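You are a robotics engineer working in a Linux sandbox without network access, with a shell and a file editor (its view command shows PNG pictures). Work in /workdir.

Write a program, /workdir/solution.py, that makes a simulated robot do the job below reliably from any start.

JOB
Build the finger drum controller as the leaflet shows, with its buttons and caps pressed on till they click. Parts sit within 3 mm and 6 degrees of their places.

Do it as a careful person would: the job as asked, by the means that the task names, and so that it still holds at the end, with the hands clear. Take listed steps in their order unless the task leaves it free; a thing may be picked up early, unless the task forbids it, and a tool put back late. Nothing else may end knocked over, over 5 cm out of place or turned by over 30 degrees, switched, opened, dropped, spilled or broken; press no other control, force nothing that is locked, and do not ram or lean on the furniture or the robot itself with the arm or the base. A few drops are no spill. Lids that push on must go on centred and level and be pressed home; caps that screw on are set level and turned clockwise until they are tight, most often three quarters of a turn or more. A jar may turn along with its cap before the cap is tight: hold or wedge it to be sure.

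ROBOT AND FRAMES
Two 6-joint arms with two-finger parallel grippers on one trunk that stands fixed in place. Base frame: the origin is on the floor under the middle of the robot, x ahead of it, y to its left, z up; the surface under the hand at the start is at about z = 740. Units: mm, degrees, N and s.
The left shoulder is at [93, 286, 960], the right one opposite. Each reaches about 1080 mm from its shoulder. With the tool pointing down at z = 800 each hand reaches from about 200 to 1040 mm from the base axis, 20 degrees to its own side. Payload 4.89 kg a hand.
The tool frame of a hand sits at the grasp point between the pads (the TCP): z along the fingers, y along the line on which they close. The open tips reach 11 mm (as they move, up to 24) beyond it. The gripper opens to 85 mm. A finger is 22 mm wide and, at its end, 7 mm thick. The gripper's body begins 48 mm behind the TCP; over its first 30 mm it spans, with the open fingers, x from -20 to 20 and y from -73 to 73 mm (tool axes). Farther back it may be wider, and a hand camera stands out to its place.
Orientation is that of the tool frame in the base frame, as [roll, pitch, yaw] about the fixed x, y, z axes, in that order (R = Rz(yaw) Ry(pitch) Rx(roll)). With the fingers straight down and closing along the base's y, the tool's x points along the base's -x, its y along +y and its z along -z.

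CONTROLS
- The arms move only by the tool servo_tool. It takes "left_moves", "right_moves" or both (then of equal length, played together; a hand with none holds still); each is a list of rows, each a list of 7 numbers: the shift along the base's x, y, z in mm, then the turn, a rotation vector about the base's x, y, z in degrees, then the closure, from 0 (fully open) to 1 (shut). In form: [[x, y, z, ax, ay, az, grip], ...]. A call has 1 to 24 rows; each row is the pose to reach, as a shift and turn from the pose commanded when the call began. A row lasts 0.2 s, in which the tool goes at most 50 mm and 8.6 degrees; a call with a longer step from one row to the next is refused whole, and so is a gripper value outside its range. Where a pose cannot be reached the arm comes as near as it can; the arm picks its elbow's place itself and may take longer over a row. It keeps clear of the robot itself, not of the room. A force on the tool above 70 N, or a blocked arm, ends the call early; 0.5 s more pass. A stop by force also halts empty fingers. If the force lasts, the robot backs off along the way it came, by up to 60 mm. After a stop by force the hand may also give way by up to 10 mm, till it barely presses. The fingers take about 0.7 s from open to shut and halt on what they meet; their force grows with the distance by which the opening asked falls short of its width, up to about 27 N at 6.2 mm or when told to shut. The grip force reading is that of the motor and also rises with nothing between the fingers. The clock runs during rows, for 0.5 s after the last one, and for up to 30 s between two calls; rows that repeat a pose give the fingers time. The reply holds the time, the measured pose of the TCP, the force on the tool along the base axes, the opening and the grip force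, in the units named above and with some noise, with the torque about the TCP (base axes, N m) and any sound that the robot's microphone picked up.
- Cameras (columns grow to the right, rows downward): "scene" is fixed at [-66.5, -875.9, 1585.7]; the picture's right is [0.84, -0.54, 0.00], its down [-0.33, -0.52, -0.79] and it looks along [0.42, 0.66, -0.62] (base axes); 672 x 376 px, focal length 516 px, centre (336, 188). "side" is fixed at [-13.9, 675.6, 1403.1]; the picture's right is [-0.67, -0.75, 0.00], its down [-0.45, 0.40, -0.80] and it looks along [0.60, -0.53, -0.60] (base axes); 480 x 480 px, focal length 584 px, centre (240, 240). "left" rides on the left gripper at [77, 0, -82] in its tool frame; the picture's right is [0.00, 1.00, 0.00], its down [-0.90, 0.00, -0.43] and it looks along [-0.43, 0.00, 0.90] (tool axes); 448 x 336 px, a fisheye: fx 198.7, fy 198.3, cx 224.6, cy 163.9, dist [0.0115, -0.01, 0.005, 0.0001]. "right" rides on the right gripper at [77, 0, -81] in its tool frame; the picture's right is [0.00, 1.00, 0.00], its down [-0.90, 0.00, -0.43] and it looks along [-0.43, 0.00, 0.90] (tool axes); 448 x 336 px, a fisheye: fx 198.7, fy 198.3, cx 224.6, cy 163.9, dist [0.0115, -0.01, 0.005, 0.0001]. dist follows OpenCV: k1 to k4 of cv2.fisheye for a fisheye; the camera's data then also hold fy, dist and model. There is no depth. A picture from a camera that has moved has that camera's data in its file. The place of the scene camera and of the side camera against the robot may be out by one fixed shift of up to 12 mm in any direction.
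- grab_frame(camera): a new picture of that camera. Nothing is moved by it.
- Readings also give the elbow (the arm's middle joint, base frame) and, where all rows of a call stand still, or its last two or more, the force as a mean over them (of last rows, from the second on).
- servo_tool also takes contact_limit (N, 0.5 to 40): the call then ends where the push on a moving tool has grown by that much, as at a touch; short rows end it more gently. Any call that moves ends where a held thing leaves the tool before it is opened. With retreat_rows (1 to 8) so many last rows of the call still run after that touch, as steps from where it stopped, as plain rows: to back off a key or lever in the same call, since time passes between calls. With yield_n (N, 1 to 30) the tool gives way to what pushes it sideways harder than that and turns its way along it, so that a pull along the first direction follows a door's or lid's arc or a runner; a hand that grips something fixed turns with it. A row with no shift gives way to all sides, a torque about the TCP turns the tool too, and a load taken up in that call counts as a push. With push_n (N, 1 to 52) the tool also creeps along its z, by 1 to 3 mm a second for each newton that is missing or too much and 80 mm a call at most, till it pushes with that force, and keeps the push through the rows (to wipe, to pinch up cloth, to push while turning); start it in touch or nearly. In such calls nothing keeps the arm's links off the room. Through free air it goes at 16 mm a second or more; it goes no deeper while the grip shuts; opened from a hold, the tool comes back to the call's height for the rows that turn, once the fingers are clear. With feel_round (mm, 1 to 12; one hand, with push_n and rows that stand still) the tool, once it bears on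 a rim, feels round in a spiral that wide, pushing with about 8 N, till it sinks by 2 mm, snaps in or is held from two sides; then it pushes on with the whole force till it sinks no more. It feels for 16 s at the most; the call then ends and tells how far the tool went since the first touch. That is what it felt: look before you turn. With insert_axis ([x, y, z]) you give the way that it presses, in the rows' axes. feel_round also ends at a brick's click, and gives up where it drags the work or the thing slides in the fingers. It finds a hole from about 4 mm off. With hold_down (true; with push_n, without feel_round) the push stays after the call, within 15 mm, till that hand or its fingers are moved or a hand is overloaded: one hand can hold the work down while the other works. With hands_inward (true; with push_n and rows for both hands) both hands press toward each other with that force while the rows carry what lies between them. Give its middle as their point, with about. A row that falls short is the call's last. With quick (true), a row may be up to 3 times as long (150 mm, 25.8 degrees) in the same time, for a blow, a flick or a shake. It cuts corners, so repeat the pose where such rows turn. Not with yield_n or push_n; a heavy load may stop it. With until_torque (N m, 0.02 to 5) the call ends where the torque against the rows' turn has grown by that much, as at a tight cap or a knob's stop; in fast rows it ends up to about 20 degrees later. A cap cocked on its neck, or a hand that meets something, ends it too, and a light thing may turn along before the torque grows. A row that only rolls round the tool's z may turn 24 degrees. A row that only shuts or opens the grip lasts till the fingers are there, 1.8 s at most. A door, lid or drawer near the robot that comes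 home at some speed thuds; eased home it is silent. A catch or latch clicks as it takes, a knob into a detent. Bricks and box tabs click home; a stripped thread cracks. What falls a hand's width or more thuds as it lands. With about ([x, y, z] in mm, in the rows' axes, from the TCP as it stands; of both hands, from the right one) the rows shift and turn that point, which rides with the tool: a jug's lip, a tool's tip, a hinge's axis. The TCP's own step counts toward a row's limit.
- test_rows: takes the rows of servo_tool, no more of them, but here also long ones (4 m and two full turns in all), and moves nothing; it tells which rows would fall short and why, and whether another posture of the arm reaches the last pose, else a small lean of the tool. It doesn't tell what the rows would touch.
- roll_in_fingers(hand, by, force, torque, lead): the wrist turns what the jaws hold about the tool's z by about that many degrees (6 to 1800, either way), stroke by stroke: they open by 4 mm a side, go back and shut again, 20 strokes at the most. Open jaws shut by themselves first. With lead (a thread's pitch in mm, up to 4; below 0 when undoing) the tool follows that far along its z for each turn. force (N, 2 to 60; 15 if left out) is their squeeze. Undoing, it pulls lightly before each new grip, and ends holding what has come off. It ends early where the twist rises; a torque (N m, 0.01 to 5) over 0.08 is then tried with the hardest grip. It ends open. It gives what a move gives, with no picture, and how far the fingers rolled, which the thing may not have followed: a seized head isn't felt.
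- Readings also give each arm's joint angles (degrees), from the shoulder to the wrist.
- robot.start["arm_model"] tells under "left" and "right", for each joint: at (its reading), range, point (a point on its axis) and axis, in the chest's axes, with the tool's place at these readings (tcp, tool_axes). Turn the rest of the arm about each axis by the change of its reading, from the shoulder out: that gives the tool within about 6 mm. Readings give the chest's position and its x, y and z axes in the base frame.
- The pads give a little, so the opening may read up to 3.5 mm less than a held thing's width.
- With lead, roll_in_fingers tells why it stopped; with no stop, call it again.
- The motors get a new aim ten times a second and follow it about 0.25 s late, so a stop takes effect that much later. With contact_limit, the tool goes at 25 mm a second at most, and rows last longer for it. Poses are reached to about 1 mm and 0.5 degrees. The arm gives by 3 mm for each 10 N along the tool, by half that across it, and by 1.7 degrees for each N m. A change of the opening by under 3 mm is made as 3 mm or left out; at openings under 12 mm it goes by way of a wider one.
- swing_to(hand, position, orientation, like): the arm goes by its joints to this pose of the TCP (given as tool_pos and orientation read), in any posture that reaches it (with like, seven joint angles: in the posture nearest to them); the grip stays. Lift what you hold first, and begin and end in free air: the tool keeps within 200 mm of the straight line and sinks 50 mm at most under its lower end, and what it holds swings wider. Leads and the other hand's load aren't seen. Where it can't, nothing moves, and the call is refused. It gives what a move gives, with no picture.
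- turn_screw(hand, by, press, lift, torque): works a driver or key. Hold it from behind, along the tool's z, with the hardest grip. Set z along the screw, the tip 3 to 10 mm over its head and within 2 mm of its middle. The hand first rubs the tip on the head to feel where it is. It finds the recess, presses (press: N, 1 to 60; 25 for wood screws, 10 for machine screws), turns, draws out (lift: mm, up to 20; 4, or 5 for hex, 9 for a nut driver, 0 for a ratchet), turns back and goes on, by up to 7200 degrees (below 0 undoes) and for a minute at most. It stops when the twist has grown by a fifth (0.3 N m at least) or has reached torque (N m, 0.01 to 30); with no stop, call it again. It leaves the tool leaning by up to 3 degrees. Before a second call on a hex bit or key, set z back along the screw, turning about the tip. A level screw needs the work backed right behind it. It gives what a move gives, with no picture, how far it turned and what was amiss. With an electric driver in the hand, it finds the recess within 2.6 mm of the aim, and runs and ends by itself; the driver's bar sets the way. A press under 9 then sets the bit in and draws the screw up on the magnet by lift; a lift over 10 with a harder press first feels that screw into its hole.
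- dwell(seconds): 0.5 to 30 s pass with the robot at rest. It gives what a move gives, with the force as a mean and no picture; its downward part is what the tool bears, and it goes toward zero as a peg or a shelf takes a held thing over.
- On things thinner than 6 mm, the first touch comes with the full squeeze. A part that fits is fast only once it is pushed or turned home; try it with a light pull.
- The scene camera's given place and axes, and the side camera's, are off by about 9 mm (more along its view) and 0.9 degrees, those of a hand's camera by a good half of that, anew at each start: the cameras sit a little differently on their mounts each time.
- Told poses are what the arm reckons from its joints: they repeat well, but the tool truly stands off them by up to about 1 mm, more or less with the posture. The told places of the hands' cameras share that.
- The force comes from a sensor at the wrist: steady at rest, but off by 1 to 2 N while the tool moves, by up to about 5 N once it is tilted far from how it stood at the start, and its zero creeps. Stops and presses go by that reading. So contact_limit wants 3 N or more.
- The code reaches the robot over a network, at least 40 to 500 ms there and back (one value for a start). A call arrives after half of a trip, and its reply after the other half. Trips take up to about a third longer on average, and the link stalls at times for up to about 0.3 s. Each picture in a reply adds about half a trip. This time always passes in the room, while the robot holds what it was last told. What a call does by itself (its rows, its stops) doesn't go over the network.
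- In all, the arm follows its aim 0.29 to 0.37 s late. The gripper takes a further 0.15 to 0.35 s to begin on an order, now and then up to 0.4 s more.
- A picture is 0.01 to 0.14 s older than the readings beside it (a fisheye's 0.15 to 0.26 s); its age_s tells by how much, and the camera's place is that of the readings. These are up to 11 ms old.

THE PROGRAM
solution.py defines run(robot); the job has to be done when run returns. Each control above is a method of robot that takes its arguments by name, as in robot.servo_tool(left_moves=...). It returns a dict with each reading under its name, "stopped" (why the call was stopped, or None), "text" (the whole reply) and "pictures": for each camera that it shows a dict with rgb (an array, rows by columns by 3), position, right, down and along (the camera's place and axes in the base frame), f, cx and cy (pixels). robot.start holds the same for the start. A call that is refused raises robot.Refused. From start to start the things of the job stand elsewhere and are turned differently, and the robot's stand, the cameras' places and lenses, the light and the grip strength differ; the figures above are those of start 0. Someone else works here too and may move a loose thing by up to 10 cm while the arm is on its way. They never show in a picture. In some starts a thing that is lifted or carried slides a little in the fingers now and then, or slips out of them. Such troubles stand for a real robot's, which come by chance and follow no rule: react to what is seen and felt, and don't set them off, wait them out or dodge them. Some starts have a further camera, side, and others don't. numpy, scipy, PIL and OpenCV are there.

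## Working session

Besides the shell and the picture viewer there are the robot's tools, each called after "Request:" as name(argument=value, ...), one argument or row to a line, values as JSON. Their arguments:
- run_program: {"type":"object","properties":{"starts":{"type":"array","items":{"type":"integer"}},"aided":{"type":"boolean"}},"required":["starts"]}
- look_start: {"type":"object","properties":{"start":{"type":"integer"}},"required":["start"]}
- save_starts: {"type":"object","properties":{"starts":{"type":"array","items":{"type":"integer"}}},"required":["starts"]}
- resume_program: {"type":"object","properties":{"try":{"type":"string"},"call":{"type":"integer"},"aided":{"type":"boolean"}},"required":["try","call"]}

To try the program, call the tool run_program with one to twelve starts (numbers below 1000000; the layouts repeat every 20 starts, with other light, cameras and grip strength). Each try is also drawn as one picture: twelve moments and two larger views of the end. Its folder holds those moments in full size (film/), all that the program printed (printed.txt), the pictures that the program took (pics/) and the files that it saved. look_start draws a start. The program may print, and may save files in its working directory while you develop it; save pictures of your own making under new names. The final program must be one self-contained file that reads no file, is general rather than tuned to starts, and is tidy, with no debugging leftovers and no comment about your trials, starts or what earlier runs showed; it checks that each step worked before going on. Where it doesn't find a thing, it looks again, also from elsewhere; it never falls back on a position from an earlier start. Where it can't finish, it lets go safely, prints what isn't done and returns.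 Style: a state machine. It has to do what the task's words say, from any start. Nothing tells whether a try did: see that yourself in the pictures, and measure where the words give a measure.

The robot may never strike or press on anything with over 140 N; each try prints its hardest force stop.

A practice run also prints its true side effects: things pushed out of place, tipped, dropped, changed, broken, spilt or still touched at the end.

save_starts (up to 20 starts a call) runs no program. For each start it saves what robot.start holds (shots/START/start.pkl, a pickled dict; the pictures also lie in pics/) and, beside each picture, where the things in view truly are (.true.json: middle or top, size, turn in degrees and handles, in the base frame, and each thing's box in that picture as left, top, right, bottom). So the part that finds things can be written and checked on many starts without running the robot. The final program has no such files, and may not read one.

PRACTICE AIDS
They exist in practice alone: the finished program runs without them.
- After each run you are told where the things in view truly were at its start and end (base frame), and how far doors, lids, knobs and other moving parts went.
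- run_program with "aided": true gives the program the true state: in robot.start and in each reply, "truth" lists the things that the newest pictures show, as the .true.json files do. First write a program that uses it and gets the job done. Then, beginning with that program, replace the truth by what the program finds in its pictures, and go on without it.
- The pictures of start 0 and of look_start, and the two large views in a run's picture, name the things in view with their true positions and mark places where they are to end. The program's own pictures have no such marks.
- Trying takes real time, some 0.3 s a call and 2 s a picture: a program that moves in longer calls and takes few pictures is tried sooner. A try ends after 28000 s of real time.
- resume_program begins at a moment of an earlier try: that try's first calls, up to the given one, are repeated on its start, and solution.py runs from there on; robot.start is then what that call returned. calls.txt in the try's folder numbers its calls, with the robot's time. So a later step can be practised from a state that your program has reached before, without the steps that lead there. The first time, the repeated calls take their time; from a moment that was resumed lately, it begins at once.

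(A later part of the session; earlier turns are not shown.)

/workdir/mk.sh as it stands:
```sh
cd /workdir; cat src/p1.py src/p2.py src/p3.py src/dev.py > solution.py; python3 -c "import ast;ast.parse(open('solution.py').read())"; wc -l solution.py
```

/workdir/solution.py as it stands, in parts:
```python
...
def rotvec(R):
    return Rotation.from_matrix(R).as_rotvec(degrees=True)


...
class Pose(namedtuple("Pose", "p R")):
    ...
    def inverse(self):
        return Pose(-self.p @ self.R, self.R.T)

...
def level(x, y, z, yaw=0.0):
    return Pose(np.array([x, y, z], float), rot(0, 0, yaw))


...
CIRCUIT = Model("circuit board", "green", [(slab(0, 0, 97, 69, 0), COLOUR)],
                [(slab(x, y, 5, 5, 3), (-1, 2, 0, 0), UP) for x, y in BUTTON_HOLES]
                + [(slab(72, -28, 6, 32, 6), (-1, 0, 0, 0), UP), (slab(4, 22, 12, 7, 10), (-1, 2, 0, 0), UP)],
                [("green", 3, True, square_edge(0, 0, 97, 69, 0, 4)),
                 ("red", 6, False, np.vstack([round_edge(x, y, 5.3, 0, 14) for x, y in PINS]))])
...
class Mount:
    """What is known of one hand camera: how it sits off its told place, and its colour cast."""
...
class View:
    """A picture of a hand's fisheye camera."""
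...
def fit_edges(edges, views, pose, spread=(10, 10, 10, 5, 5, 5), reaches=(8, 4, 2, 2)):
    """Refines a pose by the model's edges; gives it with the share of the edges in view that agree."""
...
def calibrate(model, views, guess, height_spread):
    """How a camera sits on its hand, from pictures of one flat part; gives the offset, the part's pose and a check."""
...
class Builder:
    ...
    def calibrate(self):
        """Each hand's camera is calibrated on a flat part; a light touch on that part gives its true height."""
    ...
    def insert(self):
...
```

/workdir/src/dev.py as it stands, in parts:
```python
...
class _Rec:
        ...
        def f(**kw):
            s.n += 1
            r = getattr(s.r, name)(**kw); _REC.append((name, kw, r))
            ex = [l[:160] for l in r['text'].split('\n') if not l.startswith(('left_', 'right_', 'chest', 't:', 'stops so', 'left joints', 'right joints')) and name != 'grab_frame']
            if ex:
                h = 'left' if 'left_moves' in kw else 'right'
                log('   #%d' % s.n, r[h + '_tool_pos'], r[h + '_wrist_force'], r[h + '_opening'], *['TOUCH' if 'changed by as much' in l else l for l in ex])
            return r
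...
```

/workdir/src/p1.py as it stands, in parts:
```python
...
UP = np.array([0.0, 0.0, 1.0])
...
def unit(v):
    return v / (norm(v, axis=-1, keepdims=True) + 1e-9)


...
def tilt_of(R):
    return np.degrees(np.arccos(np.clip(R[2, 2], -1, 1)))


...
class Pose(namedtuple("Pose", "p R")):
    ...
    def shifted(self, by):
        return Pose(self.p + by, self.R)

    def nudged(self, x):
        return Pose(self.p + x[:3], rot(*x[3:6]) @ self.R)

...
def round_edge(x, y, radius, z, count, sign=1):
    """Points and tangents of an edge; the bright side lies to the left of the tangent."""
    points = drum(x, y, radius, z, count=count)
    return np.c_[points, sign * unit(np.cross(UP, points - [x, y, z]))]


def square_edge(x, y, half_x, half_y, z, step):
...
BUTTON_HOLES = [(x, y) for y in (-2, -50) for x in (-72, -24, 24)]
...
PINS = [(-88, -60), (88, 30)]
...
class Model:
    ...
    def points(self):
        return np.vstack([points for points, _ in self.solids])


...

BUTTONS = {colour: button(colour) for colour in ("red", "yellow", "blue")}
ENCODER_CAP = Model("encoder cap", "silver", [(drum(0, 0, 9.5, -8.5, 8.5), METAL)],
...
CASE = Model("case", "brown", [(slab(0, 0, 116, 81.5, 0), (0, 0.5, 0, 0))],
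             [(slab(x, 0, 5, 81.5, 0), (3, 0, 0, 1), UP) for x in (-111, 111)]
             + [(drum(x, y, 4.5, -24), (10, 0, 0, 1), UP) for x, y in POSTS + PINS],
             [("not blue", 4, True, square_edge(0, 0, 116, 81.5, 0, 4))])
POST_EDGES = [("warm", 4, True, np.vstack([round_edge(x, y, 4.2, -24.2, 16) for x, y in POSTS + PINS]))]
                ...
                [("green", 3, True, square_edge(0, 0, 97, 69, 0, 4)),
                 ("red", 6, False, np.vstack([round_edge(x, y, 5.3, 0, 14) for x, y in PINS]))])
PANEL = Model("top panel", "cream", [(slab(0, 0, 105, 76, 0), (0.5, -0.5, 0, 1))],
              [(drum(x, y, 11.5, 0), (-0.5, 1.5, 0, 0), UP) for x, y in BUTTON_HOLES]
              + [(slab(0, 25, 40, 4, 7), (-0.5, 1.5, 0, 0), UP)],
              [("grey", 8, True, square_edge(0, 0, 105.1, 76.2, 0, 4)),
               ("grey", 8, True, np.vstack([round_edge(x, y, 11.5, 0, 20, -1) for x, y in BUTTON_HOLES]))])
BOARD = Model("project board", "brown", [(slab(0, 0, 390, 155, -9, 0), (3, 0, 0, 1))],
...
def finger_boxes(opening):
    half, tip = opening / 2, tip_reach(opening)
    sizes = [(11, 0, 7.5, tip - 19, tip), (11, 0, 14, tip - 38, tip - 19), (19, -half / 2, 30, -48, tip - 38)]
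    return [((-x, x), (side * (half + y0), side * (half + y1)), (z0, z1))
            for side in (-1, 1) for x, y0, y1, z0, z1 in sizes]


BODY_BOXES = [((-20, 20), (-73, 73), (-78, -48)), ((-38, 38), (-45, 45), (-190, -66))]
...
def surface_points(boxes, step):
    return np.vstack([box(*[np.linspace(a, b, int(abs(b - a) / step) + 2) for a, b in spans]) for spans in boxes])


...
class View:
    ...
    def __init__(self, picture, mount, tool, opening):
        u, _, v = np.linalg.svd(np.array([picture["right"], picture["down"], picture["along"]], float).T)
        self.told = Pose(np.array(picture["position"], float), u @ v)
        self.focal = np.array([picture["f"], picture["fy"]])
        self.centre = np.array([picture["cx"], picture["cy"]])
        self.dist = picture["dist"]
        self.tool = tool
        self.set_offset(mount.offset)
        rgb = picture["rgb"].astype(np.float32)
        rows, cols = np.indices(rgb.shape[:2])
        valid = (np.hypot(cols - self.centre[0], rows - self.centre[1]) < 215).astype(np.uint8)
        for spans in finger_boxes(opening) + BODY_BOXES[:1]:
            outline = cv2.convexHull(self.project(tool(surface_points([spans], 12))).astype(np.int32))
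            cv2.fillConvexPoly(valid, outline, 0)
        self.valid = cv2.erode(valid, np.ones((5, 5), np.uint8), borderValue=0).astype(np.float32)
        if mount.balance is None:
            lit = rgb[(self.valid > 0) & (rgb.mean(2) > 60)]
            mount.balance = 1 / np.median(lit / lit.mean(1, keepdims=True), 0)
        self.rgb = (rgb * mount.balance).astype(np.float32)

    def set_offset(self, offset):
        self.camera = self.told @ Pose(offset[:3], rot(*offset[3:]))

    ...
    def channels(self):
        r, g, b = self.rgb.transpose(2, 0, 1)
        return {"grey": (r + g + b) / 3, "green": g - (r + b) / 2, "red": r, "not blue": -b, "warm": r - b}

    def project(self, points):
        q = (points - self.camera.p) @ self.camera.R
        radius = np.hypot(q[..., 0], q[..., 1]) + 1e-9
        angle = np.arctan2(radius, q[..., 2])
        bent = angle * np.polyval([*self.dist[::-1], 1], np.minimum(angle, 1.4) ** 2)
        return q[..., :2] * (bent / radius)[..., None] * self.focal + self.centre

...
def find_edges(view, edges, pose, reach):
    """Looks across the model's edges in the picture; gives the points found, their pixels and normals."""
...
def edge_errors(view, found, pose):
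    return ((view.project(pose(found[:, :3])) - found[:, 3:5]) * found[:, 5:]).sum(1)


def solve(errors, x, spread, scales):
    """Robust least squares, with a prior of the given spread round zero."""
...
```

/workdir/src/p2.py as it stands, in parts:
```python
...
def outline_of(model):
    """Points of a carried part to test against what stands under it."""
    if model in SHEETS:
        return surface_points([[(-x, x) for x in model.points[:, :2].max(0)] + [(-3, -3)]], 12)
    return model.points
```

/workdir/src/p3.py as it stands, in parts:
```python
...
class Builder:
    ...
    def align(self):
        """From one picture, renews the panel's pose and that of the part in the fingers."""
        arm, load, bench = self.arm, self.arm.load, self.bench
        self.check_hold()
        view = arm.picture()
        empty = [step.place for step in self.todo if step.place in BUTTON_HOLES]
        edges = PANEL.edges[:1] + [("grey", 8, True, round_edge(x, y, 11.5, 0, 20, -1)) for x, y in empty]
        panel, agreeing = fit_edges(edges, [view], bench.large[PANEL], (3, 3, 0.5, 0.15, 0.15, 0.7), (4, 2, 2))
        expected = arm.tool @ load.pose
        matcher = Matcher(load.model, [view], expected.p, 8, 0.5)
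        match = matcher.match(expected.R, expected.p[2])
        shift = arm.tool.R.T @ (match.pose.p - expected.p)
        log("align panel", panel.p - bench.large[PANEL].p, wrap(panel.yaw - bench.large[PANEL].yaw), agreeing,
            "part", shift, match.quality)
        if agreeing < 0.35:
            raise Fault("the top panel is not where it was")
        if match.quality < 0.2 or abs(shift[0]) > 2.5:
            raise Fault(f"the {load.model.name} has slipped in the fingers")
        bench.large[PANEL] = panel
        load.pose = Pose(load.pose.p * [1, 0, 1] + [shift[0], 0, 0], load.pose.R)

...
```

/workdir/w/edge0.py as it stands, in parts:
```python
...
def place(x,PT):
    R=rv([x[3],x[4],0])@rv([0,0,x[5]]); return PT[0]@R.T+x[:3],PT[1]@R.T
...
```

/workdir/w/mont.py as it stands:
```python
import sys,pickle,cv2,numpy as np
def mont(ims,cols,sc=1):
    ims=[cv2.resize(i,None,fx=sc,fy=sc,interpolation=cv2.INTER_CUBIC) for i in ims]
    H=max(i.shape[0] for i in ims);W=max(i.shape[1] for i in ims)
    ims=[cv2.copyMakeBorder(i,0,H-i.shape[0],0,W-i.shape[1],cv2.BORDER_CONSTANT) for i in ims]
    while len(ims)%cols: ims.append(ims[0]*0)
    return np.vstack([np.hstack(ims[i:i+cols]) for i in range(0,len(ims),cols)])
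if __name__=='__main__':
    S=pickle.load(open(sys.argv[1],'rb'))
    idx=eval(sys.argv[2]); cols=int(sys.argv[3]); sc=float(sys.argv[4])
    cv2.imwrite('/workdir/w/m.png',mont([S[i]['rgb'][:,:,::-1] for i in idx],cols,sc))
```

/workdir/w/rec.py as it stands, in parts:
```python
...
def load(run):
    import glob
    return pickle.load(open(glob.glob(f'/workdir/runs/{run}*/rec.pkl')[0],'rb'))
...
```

View /workdir/w/m.png

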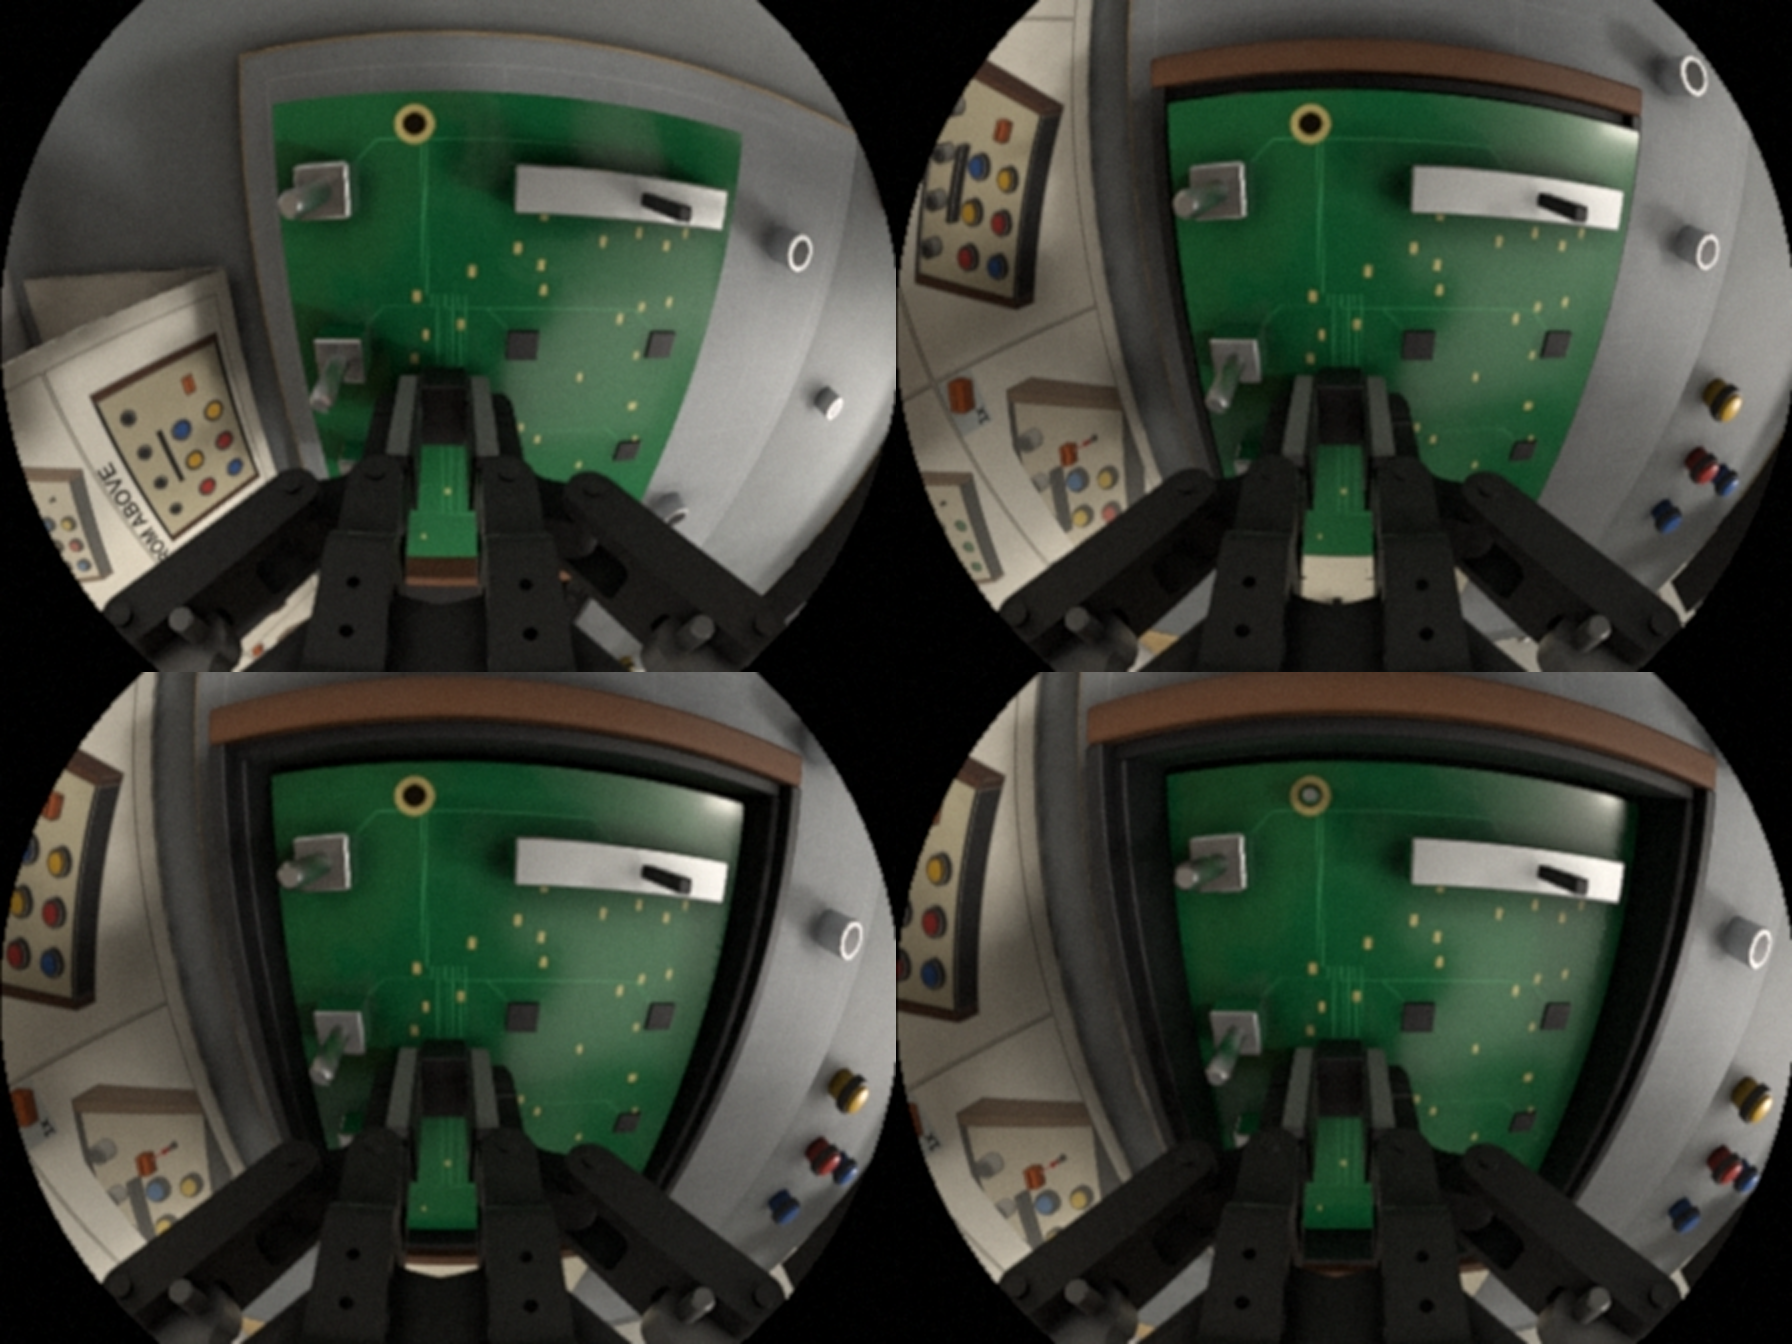

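```bash
cd /workdir && cat > w/tg.py <<'E'
import sys; sys.path.insert(0,'w')
from rec import *
import solution as S
st,R=load('014')
def tool(r,h): return Pose(np.array(r[h+'_tool_pos'],float),Rotation.from_euler('xyz',r[h+'_orientation'],degrees=True).as_matrix())
def view(i,m):
    j=i-1
    while R[j][0]=='grab_frame': j-=1
    h=R[i-1][1]['camera']
    return View(R[i-1][2]['pictures'][h],m,tool(R[j][2],h),R[j][2][h+'_opening'])
print([i+1 for i,(n,k,r) in enumerate(R[:66]) if n=='grab_frame'])
for g in (1,1.5,2.2):
    def ch(self):
        r,gg,b=(self.rgb.clip(0)**g/g/80**(g-1)).transpose(2,0,1)
        return {"grey": (r + gg + b) / 3, "green": gg - (r + b) / 2, "red": r, "not blue": -b, "warm": r - b}
    View.channels=property(ch)
    m=Mount()
    vs=[view(i,m) for i in (12,14,16,18,20)]
    off,pose,ag=calibrate(CIRCUIT,vs,level(641.96,-137.21,749.8,-90),10); print(g,off,pose.p,ag)
    off,pose,ag=calibrate(CIRCUIT,vs,level(641.96,-137.21,749.8,-90),0.05); print(g,off,pose.p,ag)
    m.offset=off
    hold=tool(R[64][2],'right').inverse()@pose
    for i in (62,67,69,72,75):
        v=view(i,m); e=pose if i==62 else v.tool@hold
        p,a=fit_edges(CIRCUIT.edges,[v],e,reaches=(4,2,2)); print('  ',i,p.p-e.p,rotvec(p.R@e.R.T),round(a,2))
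E
python3 w/tg.py
```

```text
[3, 6, 8, 10, 12, 14, 16, 18, 20, 27, 29, 31, 33, 35, 41, 43, 45, 48, 50, 52, 54, 56, 58, 60, 62]
1 [ 2.03 -1.31  0.19 -0.98 -0.02 -0.41] [ 641.96 -137.21  749.3 ] 0.9468223086900129
1 [ 2.07 -1.23 -0.28 -0.99 -0.03 -0.37] [ 641.97 -137.23  749.79] 0.9481193255512321
   62 [-0.34 -0.2   0.15] [-0.08 -0.09  0.02] 1.0
   67 [-1.52  0.47  0.21] [-0.   -0.2  -0.13] 0.96
   69 [-1.98 -0.46  1.15] [-0.22 -0.69 -0.01] 0.92
   72 [-2.15 -0.21  1.48] [-0.05 -0.51 -0.02] 0.82
   75 [-2.21 -0.16  1.07] [-0.17 -0.63 -0.07] 0.83
1.5 [ 1.59 -1.53  0.72 -1.04  0.1  -0.63] [ 641.87 -137.17  749.82] 0.9415584415584416
1.5 [ 1.59 -1.53  0.75 -1.04  0.1  -0.63] [ 641.87 -137.17  749.8 ] 0.9415584415584416
   62 [-0.07 -0.27  0.08] [-0.05 -0.18 -0.02] 0.98
   67 [-1.31  0.41 -0.39] [ 0.14  0.12 -0.05] 0.93
   69 [-1.56 -0.25 -0.09] [ 0.09  0.12 -0.03] 0.89
   72 [-1.64  0.07 -0.29] [ 0.01  0.14 -0.04] 0.84
   75 [-1.73  0.06 -0.61] [-0.16  0.01 -0.12] 0.74
2.2 [ 1.29 -1.69  1.5  -1.09  0.19 -0.8 ] [ 641.73 -137.11  750.42] 0.8825065274151436
2.2 [ 1.24 -1.8   2.08 -1.07  0.2  -0.82] [ 641.73 -137.09  749.81] 0.8878748370273793
   62 [ 0.31 -0.34 -0.17] [0.08 0.08 0.  ] 0.87
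   67 [-1.15  0.44 -1.25] [0.24 0.48 0.06] 0.82
   69 [-1.23  0.05 -1.28] [ 0.49  0.7  -0.01] 0.83
   72 [-1.24  0.42 -2.1 ] [ 0.08  0.62 -0.05] 0.77
   75 [-2.11 -0.2  -3.  ] [ 1.95 -2.22  0.33] 0.45
```

```bash
cd /workdir && cat w/tc.py; ls w; python3 - <<'E'
import pickle
d=pickle.load(open('runs/011_start21/shots.pkl','rb'))
print(type(d), len(d))
for k in (d if isinstance(d,list) else d.items()):
    print(type(k), (k.keys() if isinstance(k,dict) else [type(x) if not isinstance(x,(str,int,float)) else x for x in k]))
E
```

```text
import sys,pickle,time
sys.path.insert(0,'/workdir/src'); sys.path.insert(0,'/workdir/w')
from p1 import *
from mont import mont
np.set_printoptions(suppress=True,linewidth=200,precision=2)
def V(p,m): return View(p,m,Pose(*p['tool']),p['opening'])
def tru(p,n): return [t for t in p['truth'] if n in t['name']][0]
if __name__=='__main__':
  out={}
  for s in (21,47,69,90,113,138,155,179):
    S=pickle.load(open(f'/workdir/runs/011_start{s}/shots.pkl','rb'))
    for h,tag,nm,M,z in(('right','pcb','circuit',CIRCUIT,750.6),('left','panel','panel',PANEL,760)):
        m=Mount(); V([p for p in S if p['hand']==h and p['tag']=='survey'][0],m)
        P=[p for p in S if p['tag']==tag]; t=tru(P[0],nm); t0=time.time()
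        off,pose,ag=calibrate(M,[V(p,m) for p in P],level(t['centre'][0]+8,t['centre'][1]-8,z,t['yaw']+2),0.05)
        m.offset=off; out[s,h]=m
        cv=[V(p,m) for p in S if p['tag']=='case' and p['hand']==h]; tc=tru([p for p in S if p['tag']=='case'][0],'case')
        c=locate(CASE,cv[:1],level(tc['centre'][0]+10,tc['centre'][1]+10,783,0),40,range(0,180,6))
        cp,ca=fit_edges(CASE.edges+POST_EDGES,cv,c.pose,(10,10,10,.2,.2,5))
        print(s,h[0],off,pose.p-[*t['centre'][:2],0],'%.2f ag %.2f'%(wrap(pose.yaw-t['yaw']),ag),'| case q%.2f'%c.quality,cp.p-[*tc['centre'][:2],0],'%.2f tilt %.2f ag %.2f'%(wrap(cp.yaw-tc['yaw']),tilt_of(cp.R),ca),'%.1fs'%(time.time()-t0))
  pickle.dump(out,open('/workdir/w/mounts.pkl','wb'))
__pycache__
ba0.py
ba1.py
ba2.py
collect1.py
corr_l0.npy
corr_r0.npy
edge0.py
kin0.py
leaf0.png
lf.py
lf2.py
lib0.py
lib1.py
m.png
m1.png
mont.py
mounts.pkl
odd.py
pads.npy
pc.py
rec.py
scene0.png
side0.png
side1.png
side2.png
sum.py
t1.py
tc.py
td.py
tg.py
tk.py
tp.py
ts.py
ts2.py
vis0.py
<class 'list'> 33
<class 'dict'> dict_keys(['position', 'right', 'down', 'along', 'f', 'cx', 'cy', 'fy', 'dist', 'model', 'age_s', 'rgb', 'tag', 'hand', 'tool', 'truth', 'opening'])
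<class 'dict'> dict_keys(['position', 'right', 'down', 'along', 'f', 'cx', 'cy', 'fy', 'dist', 'model', 'age_s', 'rgb', 'tag', 'hand', 'tool', 'truth', 'opening'])
<class 'dict'> dict_keys(['position', 'right', 'down', 'along', 'f', 'cx', 'cy', 'fy', 'dist', 'model', 'age_s', 'rgb', 'tag', 'hand', 'tool', 'truth', 'opening'])
<class 'dict'> dict_keys(['position', 'right', 'down', 'along', 'f', 'cx', 'cy', 'fy', 'dist', 'model', 'age_s', 'rgb', 'tag', 'hand', 'tool', 'truth', 'opening'])
<class 'dict'> dict_keys(['position', 'right', 'down', 'along', 'f', 'cx', 'cy', 'fy', 'dist', 'model', 'age_s', 'rgb', 'tag', 'hand', 'tool', 'truth', 'opening'])
<class 'dict'> dict_keys(['position', 'right', 'down', 'along', 'f', 'cx', 'cy', 'fy', 'dist', 'model', 'age_s', 'rgb', 'tag', 'hand', 'tool', 'truth', 'opening'])
<class 'dict'> dict_keys(['position', 'right', 'down', 'along', 'f', 'cx', 'cy', 'fy', 'dist', 'model', 'age_s', 'rgb', 'tag', 'hand', 'tool', 'truth', 'opening'])
<class 'dict'> dict_keys(['position', 'right', 'down', 'along', 'f', 'cx', 'cy', 'fy', 'dist', 'model', 'age_s', 'rgb', 'tag', 'hand', 'tool', 'truth', 'opening'])
<class 'dict'> dict_keys(['position', 'right', 'down', 'along', 'f', 'cx', 'cy', 'fy', 'dist', 'model', 'age_s', 'rgb', 'tag', 'hand', 'tool', 'truth', 'opening'])
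<class 'dict'> dict_keys(['position', 'right', 'down', 'along', 'f', 'cx', 'cy', 'fy', 'dist', 'model', 'age_s', 'rgb', 'tag', 'hand', 'tool', 'truth', 'opening'])
<class 'dict'> dict_keys(['position', 'right', 'down', 'along', 'f', 'cx', 'cy', 'fy', 'dist', 'model', 'age_s', 'rgb', 'tag', 'hand', 'tool', 'truth', 'opening', 'part'])
<class 'dict'> dict_keys(['position', 'right', 'down', 'along', 'f', 'cx', 'cy', 'fy', 'dist', 'model', 'age_s', 'rgb', 'tag', 'hand', 'tool', 'truth', 'opening', 'part'])
<class 'dict'> dict_keys(['position', 'right', 'down', 'along', 'f', 'cx', 'cy', 'fy', 'dist', 'model', 'age_s', 'rgb', 'tag', 'hand', 'tool', 'truth', 'opening', 'part'])
<class 'dict'> dict_keys(['position', 'right', 'down', 'along', 'f', 'cx', 'cy', 'fy', 'dist', 'model', 'age_s', 'rgb', 'tag', 'hand', 'tool', 'truth', 'opening', 'part'])
<class 'dict'> dict_keys(['position', 'right', 'down', 'along', 'f', 'cx', 'cy', 'fy', 'dist', 'model', 'age_s', 'rgb', 'tag', 'hand', 'tool', 'truth', 'opening', 'part'])
<class 'dict'> dict_keys(['position', 'right', 'down', 'along', 'f', 'cx', 'cy', 'fy', 'dist', 'model', 'age_s', 'rgb', 'tag', 'hand', 'tool', 'truth', 'opening', 'part'])
<class 'dict'> dict_keys(['position', 'right', 'down', 'along', 'f', 'cx', 'cy', 'fy', 'dist', 'model', 'age_s', 'rgb', 'tag', 'hand', 'tool', 'truth', 'opening'])
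<class 'dict'> dict_keys(['position', 'right', 'down', 'along', 'f', 'cx', 'cy', 'fy', 'dist', 'model', 'age_s', 'rgb', 'tag', 'hand', 'tool', 'truth', 'opening'])
<class 'dict'> dict_keys(['position', 'right', 'down', 'along', 'f', 'cx', 'cy', 'fy', 'dist', 'model', 'age_s', 'rgb', 'tag', 'hand', 'tool', 'truth', 'opening'])
<class 'dict'> dict_keys(['position', 'right', 'down', 'along', 'f', 'cx', 'cy', 'fy', 'dist', 'model', 'age_s', 'rgb', 'tag', 'hand', 'tool', 'truth', 'opening'])
<class 'dict'> dict_keys(['position', 'right', 'down', 'along', 'f', 'cx', 'cy', 'fy', 'dist', 'model', 'age_s', 'rgb', 'tag', 'hand', 'tool', 'truth', 'opening'])
<class 'dict'> dict_keys(['position', 'right', 'down', 'along', 'f', 'cx', 'cy', 'fy', 'dist', 'model', 'age_s', 'rgb', 'tag', 'hand', 'tool', 'truth', 'opening'])
<class 'dict'> dict_keys(['position', 'right', 'down', 'along', 'f', 'cx', 'cy', 'fy', 'dist', 'model', 'age_s', 'rgb', 'tag', 'hand', 'tool', 'truth', 'opening'])
<class 'dict'> dict_keys(['position', 'right', 'down', 'along', 'f', 'cx', 'cy', 'fy', 'dist', 'model', 'age_s', 'rgb', 'tag', 'hand', 'tool', 'truth', 'opening'])
<class 'dict'> dict_keys(['position', 'right', 'down', 'along', 'f', 'cx', 'cy', 'fy', 'dist', 'model', 'age_s', 'rgb', 'tag', 'hand', 'tool', 'truth', 'opening', 'part'])
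<class 'dict'> dict_keys(['position', 'right', 'down', 'along', 'f', 'cx', 'cy', 'fy', 'dist', 'model', 'age_s', 'rgb', 'tag', 'hand', 'tool', 'truth', 'opening', 'part'])
<class 'dict'> dict_keys(['position', 'right', 'down', 'along', 'f', 'cx', 'cy', 'fy', 'dist', 'model', 'age_s', 'rgb', 'tag', 'hand', 'tool', 'truth', 'opening', 'part'])
<class 'dict'> dict_keys(['position', 'right', 'down', 'along', 'f', 'cx', 'cy', 'fy', 'dist', 'model', 'age_s', 'rgb', 'tag', 'hand', 'tool', 'truth', 'opening', 'part'])
<class 'dict'> dict_keys(['position', 'right', 'down', 'along', 'f', 'cx', 'cy', 'fy', 'dist', 'model', 'age_s', 'rgb', 'tag', 'hand', 'tool', 'truth', 'opening', 'part'])
<class 'dict'> dict_keys(['position', 'right', 'down', 'along', 'f', 'cx', 'cy', 'fy', 'dist', 'model', 'age_s', 'rgb', 'tag', 'hand', 'tool', 'truth', 'opening', 'part'])
<class 'dict'> dict_keys(['position', 'right', 'down', 'along', 'f', 'cx', 'cy', 'fy', 'dist', 'model', 'age_s', 'rgb', 'tag', 'hand', 'tool', 'truth', 'opening', 'part'])
<class 'dict'> dict_keys(['position', 'right', 'down', 'along', 'f', 'cx', 'cy', 'fy', 'dist', 'model', 'age_s', 'rgb', 'tag', 'hand', 'tool', 'truth', 'opening', 'part'])
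<class 'dict'> dict_keys(['position', 'right', 'down', 'along', 'f', 'cx', 'cy', 'fy', 'dist', 'model', 'age_s', 'rgb', 'tag', 'hand', 'tool', 'truth', 'opening', 'part'])
```

```bash
cd /workdir && nproc && cat > w/tg2.py <<'E'
import sys,pickle,time
sys.path.insert(0,'/workdir/src'); sys.path.insert(0,'/workdir/w')
from p1 import *
from multiprocessing import Pool
np.set_printoptions(suppress=True,linewidth=200,precision=2)
def V(p,m): return View(p,m,Pose(*p['tool']),p['opening'])
def tru(p,n): return [t for t in p['truth'] if n in t['name']][0]
def job(a):
    g,s=a; cv2.setNumThreads(1)
    def ch(self):
        if not hasattr(self,'_c'):
            r,gg,b=(self.rgb.clip(0)**g/g/80**(g-1)).transpose(2,0,1)
            self._c={"grey": (r + gg + b) / 3, "green": gg - (r + b) / 2, "red": r, "not blue": -b, "warm": r - b}
        return self._c
    View.channels=property(ch)
    S=pickle.load(open(f'/workdir/runs/011_start{s}/shots.pkl','rb')); out=[]
    for h,tag,nm,M,z in(('right','pcb','circuit',CIRCUIT,750.6),('left','panel','panel',PANEL,760)):
        m=Mount(); V([p for p in S if p['hand']==h and p['tag']=='survey'][0],m)
        P=[p for p in S if p['tag']==tag]; t=tru(P[0],nm); vs=[V(p,m) for p in P]
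        off,pose,ag=calibrate(M,vs,level(t['centre'][0],t['centre'][1],z,t['yaw']),10)
        # groups
        seen=[find_edges(v,M.edges,pose,2)[0] for v in vs]
        def pts(f,d):
            p=f[:,:3].copy(); H=M.points[:,:2].max(0)
            ox=abs(abs(p[:,0])-H[0])<0.5; oy=abs(abs(p[:,1])-H[1])<0.5
            p[ox,0]+=np.sign(p[ox,0])*d[0]; p[oy,1]+=np.sign(p[oy,1])*d[1]
            C=np.array(PINS if M is CIRCUIT else BUTTON_HOLES); r=~(ox|oy)
            c=C[norm(p[r,None,:2]-C,axis=2).argmin(1)]; p[r,:2]+=unit(p[r,:2]-c)*d[2]
            return np.c_[p,f[:,3:]]
        def errors(x):
            for v in vs: v.set_offset(x[6:12])
            return np.concatenate([edge_errors(v,pts(f,x[12:15]),pose.nudged(x).shifted(o)) for v,f,o in zip(vs,seen,x[15:].reshape(-1,3))])
        sp=np.r_[30,30,10,.3,.3,5,8,8,8,.6,.6,.6,2,2,2,[.2]*3*len(vs)]
        x=solve(errors,np.r_[np.zeros(6),off,np.zeros(3+3*len(vs))],sp,(1,.5,.3,.3,.3))
        e=errors(x)
        m.offset=off
        cv=[V(p,m) for p in S if p['tag']=='case' and p['hand']==h]; tc=tru([p for p in S if p['tag']=='case'][0],'case')
        cp,ca=fit_edges(CASE.edges+POST_EDGES,cv,level(*tc['centre'][:2],783,tc['yaw']),(10,10,10,1,1,5))
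        out.append([pose.p[2],ag,*x[12:15],np.median(abs(e)),*(cp.p-[*tc['centre'][:2],0]),tilt_of(cp.R),ca])
    return np.array(out)
if __name__=='__main__':
    ss=(21,47,69,90,113,138,155,179)
    for g in (1,1.3,1.6,1.9,2.2):
        with Pool(4) as p: r=np.array(p.map(job,[(g,s) for s in ss]))
        print(g,'z ag dx dy dr res | case dx dy z tilt ag')
        for k in (0,1): print('   ',r[:,k].mean(0),'\n  sd',r[:,k].std(0))
E
time OMP_NUM_THREADS=1 python3 w/tg2.py
```

```text
2
1 z ag dx dy dr res | case dx dy z tilt ag
    [749.92   0.94  -0.29  -0.24   0.27   0.09   0.21   0.21 781.96   0.33   0.79] 
  sd [0.48 0.02 0.08 0.07 0.09 0.01 0.44 0.49 0.47 0.17 0.06]
    [758.86   1.    -0.1   -0.1    0.22   0.07   0.34   0.34 781.65   0.99   0.77] 
  sd [0.39 0.01 0.04 0.04 0.1  0.   0.63 1.2  0.8  0.88 0.06]
1.3 z ag dx dy dr res | case dx dy z tilt ag
    [750.16   0.95  -0.02  -0.02   0.22   0.09   0.2    0.17 781.7    0.27   0.82] 
  sd [0.47 0.01 0.07 0.06 0.08 0.02 0.45 0.47 0.46 0.15 0.06]
    [758.68   0.99  -0.12  -0.12   0.31   0.07   0.28   0.04 781.7    0.58   0.8 ] 
  sd [0.4  0.01 0.03 0.04 0.08 0.   0.64 0.62 0.83 0.44 0.07]
1.6 z ag dx dy dr res | case dx dy z tilt ag
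    [750.44   0.95   0.3    0.24   0.17   0.1    0.2    0.15 781.42   0.23   0.84] 
  sd [0.45 0.02 0.06 0.07 0.07 0.02 0.45 0.44 0.42 0.11 0.05]
    [758.52   0.99  -0.14  -0.15   0.39   0.07   0.23   0.05 781.59   0.49   0.8 ] 
  sd [0.42 0.01 0.03 0.03 0.06 0.   0.59 0.61 0.9  0.47 0.07]
1.9 z ag dx dy dr res | case dx dy z tilt ag
    [750.67   0.92   0.61   0.49   0.12   0.11   0.22   0.16 781.11   0.21   0.84] 
  sd [0.44 0.02 0.07 0.07 0.07 0.02 0.46 0.44 0.41 0.1  0.06]
    [758.36   0.98  -0.16  -0.18   0.46   0.07   0.22   0.06 781.48   0.42   0.78] 
  sd [0.45 0.01 0.02 0.03 0.04 0.   0.6  0.61 0.94 0.48 0.06]
2.2 z ag dx dy dr res | case dx dy z tilt ag
    [750.86   0.89   0.85   0.7    0.06   0.11   0.24   0.13 780.85   0.21   0.83] 
  sd [0.44 0.03 0.07 0.08 0.06 0.02 0.47 0.45 0.41 0.1  0.06]
    [758.23   0.97  -0.17  -0.2    0.53   0.07   0.2    0.07 781.38   0.38   0.77] 
  sd [0.47 0.01 0.02 0.03 0.02 0.   0.6  0.6  0.95 0.48 0.04]
real	2m26.109s
user	4m33.515s
sys	0m4.836s
```

```bash
cd /workdir && python3 - <<'E'
import re
def sub(f,a,b):
    s=open(f).read(); assert s.count(a)==1,(f,a,s.count(a)); open(f,'w').write(s.replace(a,b))
p1,p2,p3='src/p1.py','src/p2.py','src/p3.py'
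sub(p1,'''        r, g, b = self.rgb.transpose(2, 0, 1)
''','''        """Brightness and colour differences, with the gamma undone so far that blurred edges stay in place."""
        r, g, b = (57 * (self.rgb / 80) ** 1.4).transpose(2, 0, 1)
''')
sub(p1,'round_edge(x, y, 5.3, 0, 14)','round_edge(x, y, 5.5, 0, 14)')
sub(p1,'square_edge(0, 0, 105.1, 76.2, 0, 4)','square_edge(0, 0, 105, 76, 0, 4)')
sub(p1,'np.vstack([round_edge(x, y, 11.5, 0, 20, -1) for x, y in BUTTON_HOLES])','np.vstack([hole_edge(hole) for hole in BUTTON_HOLES])')
sub(p1,'''BUTTONS = {colour''','''def hole_edge(hole):
    return round_edge(*hole, 11.8, 0, 20, -1)


BUTTONS = {colour''')
sub(p1,'''        for spans in finger_boxes(opening) + BODY_BOXES[:1]:
            outline = cv2.convexHull(self.project(tool(surface_points([spans], 12))).astype(np.int32))
            cv2.fillConvexPoly(valid, outline, 0)
        self.valid = cv2.erode(valid, np.ones((5, 5), np.uint8), borderValue=0).astype(np.float32)
''','''        self.valid = cv2.erode(valid, np.ones((5, 5), np.uint8), borderValue=0).astype(np.float32)
        for spans in finger_boxes(opening) + BODY_BOXES[:1]:
            self.hide(tool(surface_points([spans], 12)))
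''')
sub(p1,'''    def set_offset(self, offset):''','''    def hide(self, points):
        """Leaves out what lies behind a convex body."""
        outline = cv2.convexHull(self.project(points).astype(np.int32))
        cv2.fillConvexPoly(self.valid, outline, 0)
        cv2.polylines(self.valid, [outline], True, 0, 3)

    def set_offset(self, offset):''')
sub(p3,'[("grey", 8, True, round_edge(x, y, 11.5, 0, 20, -1)) for x, y in empty]','[("grey", 8, True, hole_edge(hole)) for hole in empty]')
E
grep -n "find_edges" -A28 src/p1.py | sed -n 1,5p; sh mk.sh; cat > w/tg.py <<'E'
import sys; sys.path.insert(0,'w')
from rec import *
import solution as S
st,R=load('014')
m=Mount()
vs=[view(R,i,m) for i in (12,14,16,18,20)]
off,pose,ag=calibrate(CIRCUIT,vs,level(641.96,-137.21,749.8,-90),0.05); print(off,pose.p,ag)
m.offset=off
case,a=fit_edges(CASE.edges+POST_EDGES,[view(R,i,m) for i in (54,56)],level(637,125,782,-90),(5, 5, 1, 0.3, 0.3, 3)); print(case.p,case.yaw,tilt_of(case.R),a)
hold=tool(R[64][2],'right').inverse()@pose
for i in (62,67,69,72,75,77,82,85,87,92,95,97,102,105,107):
    v=view(R,i,m); e=pose if i==62 else v.tool@hold
    p,a=fit_edges(CIRCUIT.edges,[v],e,reaches=(6,4,2,2)); 
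    v.hide(p(outline_of(CIRCUIT)+3*UP))
    c,b=fit_edges(CASE.edges,[v],level(*case.p,case.yaw),(3,3,.01,.003,.003,1),reaches=(6,4,2,2))
    print('  ',i,p.p,p.p-e.p,rotvec(p.R@e.R.T),round(a,2),'case',c.p-case.p,round(c.yaw-case.yaw,2),round(b,2), [t['centre'] for t in R[i-1][2]['truth'] if 'case' in t['name']])
E
cat >> w/rec.py <<'E'
def tool(r,h): return Pose(np.array(r[h+'_tool_pos'],float),Rotation.from_euler('xyz',r[h+'_orientation'],degrees=True).as_matrix())
def view(R,i,m):
    j=i-1
    while R[j][0]=='grab_frame': j-=1
    h=R[i-1][1]['camera']
    k=j
    return View(R[i-1][2]['pictures'][h],m,tool(R[j][2],h),R[j][2][h+'_opening'])
E
python3 w/tg.py
```

```text
407:def find_edges(view, edges, pose, reach):
408-    """Looks across the model's edges in the picture; gives the points found, their pixels and normals."""
409-    found, sought = [], 0
410-    offsets = np.arange(-reach - 1, reach + 1.01, 0.5)
411-    eye = pose.inverse()(view.camera.p)
1516 solution.py
[ 1.74 -1.46  0.51 -1.03  0.06 -0.53] [ 641.88 -137.19  749.8 ] 0.9408740359897172
[637.03 124.64 781.26] -89.84012961394718 0.19316238021466517 0.7846153846153846
   62 [ 642.   -137.44  749.87] [ 0.12 -0.24  0.07] [ 0.03  0.26 -0.04] 0.99 case [0. 0. 0.] 0.0 0.0 [[638.0, 125.0, 766.0]]
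   67 [ 641.1  -136.84  794.57] [-0.97  0.44 -0.32] [ 0.15  0.5  -0.12] 0.9 case [0. 0. 0.] 0.0 0.0 [[638.0, 125.0, 766.0]]
   69 [637.04 124.07 795.6 ] [-1.29 -0.29  0.02] [ 0.03  0.44 -0.06] 0.87 case [-0.15 -0.01  0.  ] 0.01 0.6 [[638.0, 125.0, 766.0]]
   72 [637.82 125.48 768.31] [-1.37  0.03 -0.07] [-0.01  0.5  -0.08] 0.81 case [-0.32  0.31  0.  ] 0.01 0.73 [[638.0, 125.0, 766.0]]
   75 [637.53 124.68 759.79] [-1.46  0.02 -0.4 ] [-0.16  0.35 -0.15] 0.72 case [-0.53  0.22  0.  ] 0.01 0.73 [[638.0, 125.0, 766.0]]
   77 [638.95 124.91 759.92] [-0.9   0.26  2.22] [0.52 0.03 0.23] 0.71 case [0.45 0.98 0.  ] -0.18 0.7 [[639.0, 125.0, 766.0]]
   82 [637.79 125.1  768.59] [-1.03 -0.09  1.69] [ 0.5  -0.07  0.11] 0.8 case [0.91 0.42 0.  ] -0.23 0.71 [[639.0, 125.0, 766.0]]
   85 [638.3  125.3  759.83] [-1.07 -0.    1.87] [ 0.48  0.07 -0.05] 0.71 case [0.88 0.45 0.  ] -0.22 0.72 [[639.0, 125.0, 766.0]]
   87 [638.88 125.4  759.48] [-1.27 -0.27  1.62] [ 0.4  -0.07 -0.24] 0.68 case [ 0.8   0.65 -0.  ] -0.21 0.72 [[639.0, 125.0, 766.0]]
   92 [638.02 125.03 768.2 ] [-1.12  0.2   2.03] [ 0.34  0.18 -0.26] 0.81 case [0.7  0.35 0.  ] -0.17 0.73 [[639.0, 125.0, 766.0]]
   95 [638.56 124.63 759.6 ] [-0.82 -0.17  1.66] [ 0.25  0.1  -0.22] 0.71 case [0.85 0.4  0.  ] -0.17 0.72 [[639.0, 125.0, 766.0]]
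   97 [638.25 124.23 759.86] [-1.   -0.34  2.02] [0.53 0.24 0.23] 0.73 case [ 0.18 -0.01  0.  ] -0.24 0.72 [[639.0, 124.0, 766.0]]
   102 [637.66 125.73 768.33] [-1.39 -0.38  2.32] [0.58 0.43 0.01] 0.81 case [ 0.23 -0.18  0.  ] -0.29 0.8 [[639.0, 124.0, 766.0]]
   105 [637.97 124.83 765.22] [-1.29 -0.27  2.18] [ 0.36  0.58 -0.03] 0.78 case [ 0.11 -0.14  0.  ] -0.25 0.71 [[639.0, 124.0, 766.0]]
   107 [637.79 124.74 759.73] [-1.2   0.03  1.93] [ 0.29  0.11 -0.86] 0.74 case [-0.28 -0.08  0.  ] -0.03 0.74 [[638.0, 124.0, 766.0]]
```

```bash
cd /workdir && python3 - <<'E'
import sys; sys.path.insert(0,'w')
from rec import *
st,R=load('014')
ims=[]
for i in (54,56):
    im=R[i-1][2]['pictures']['right']['rgb'][30:260,90:370,::-1]
    im=(255*(im/255.)**0.6).astype(np.uint8)
    ims.append(cv2.resize(im,None,fx=3.4,fy=3.4,interpolation=cv2.INTER_CUBIC))
cv2.imwrite('w/m.png',np.hstack(ims))
print([t for t in R[53][2]['truth'] if 'case' in t['name']])
E
```

```text
[{'name': 'controller case', 'centre': [638.0, 125.0, 766.0], 'size': [232.0, 163.0, 34.0], 'yaw': -90.0, 'tilt': 0, 'foot_top_z': [749.0, 783.0]}]
```

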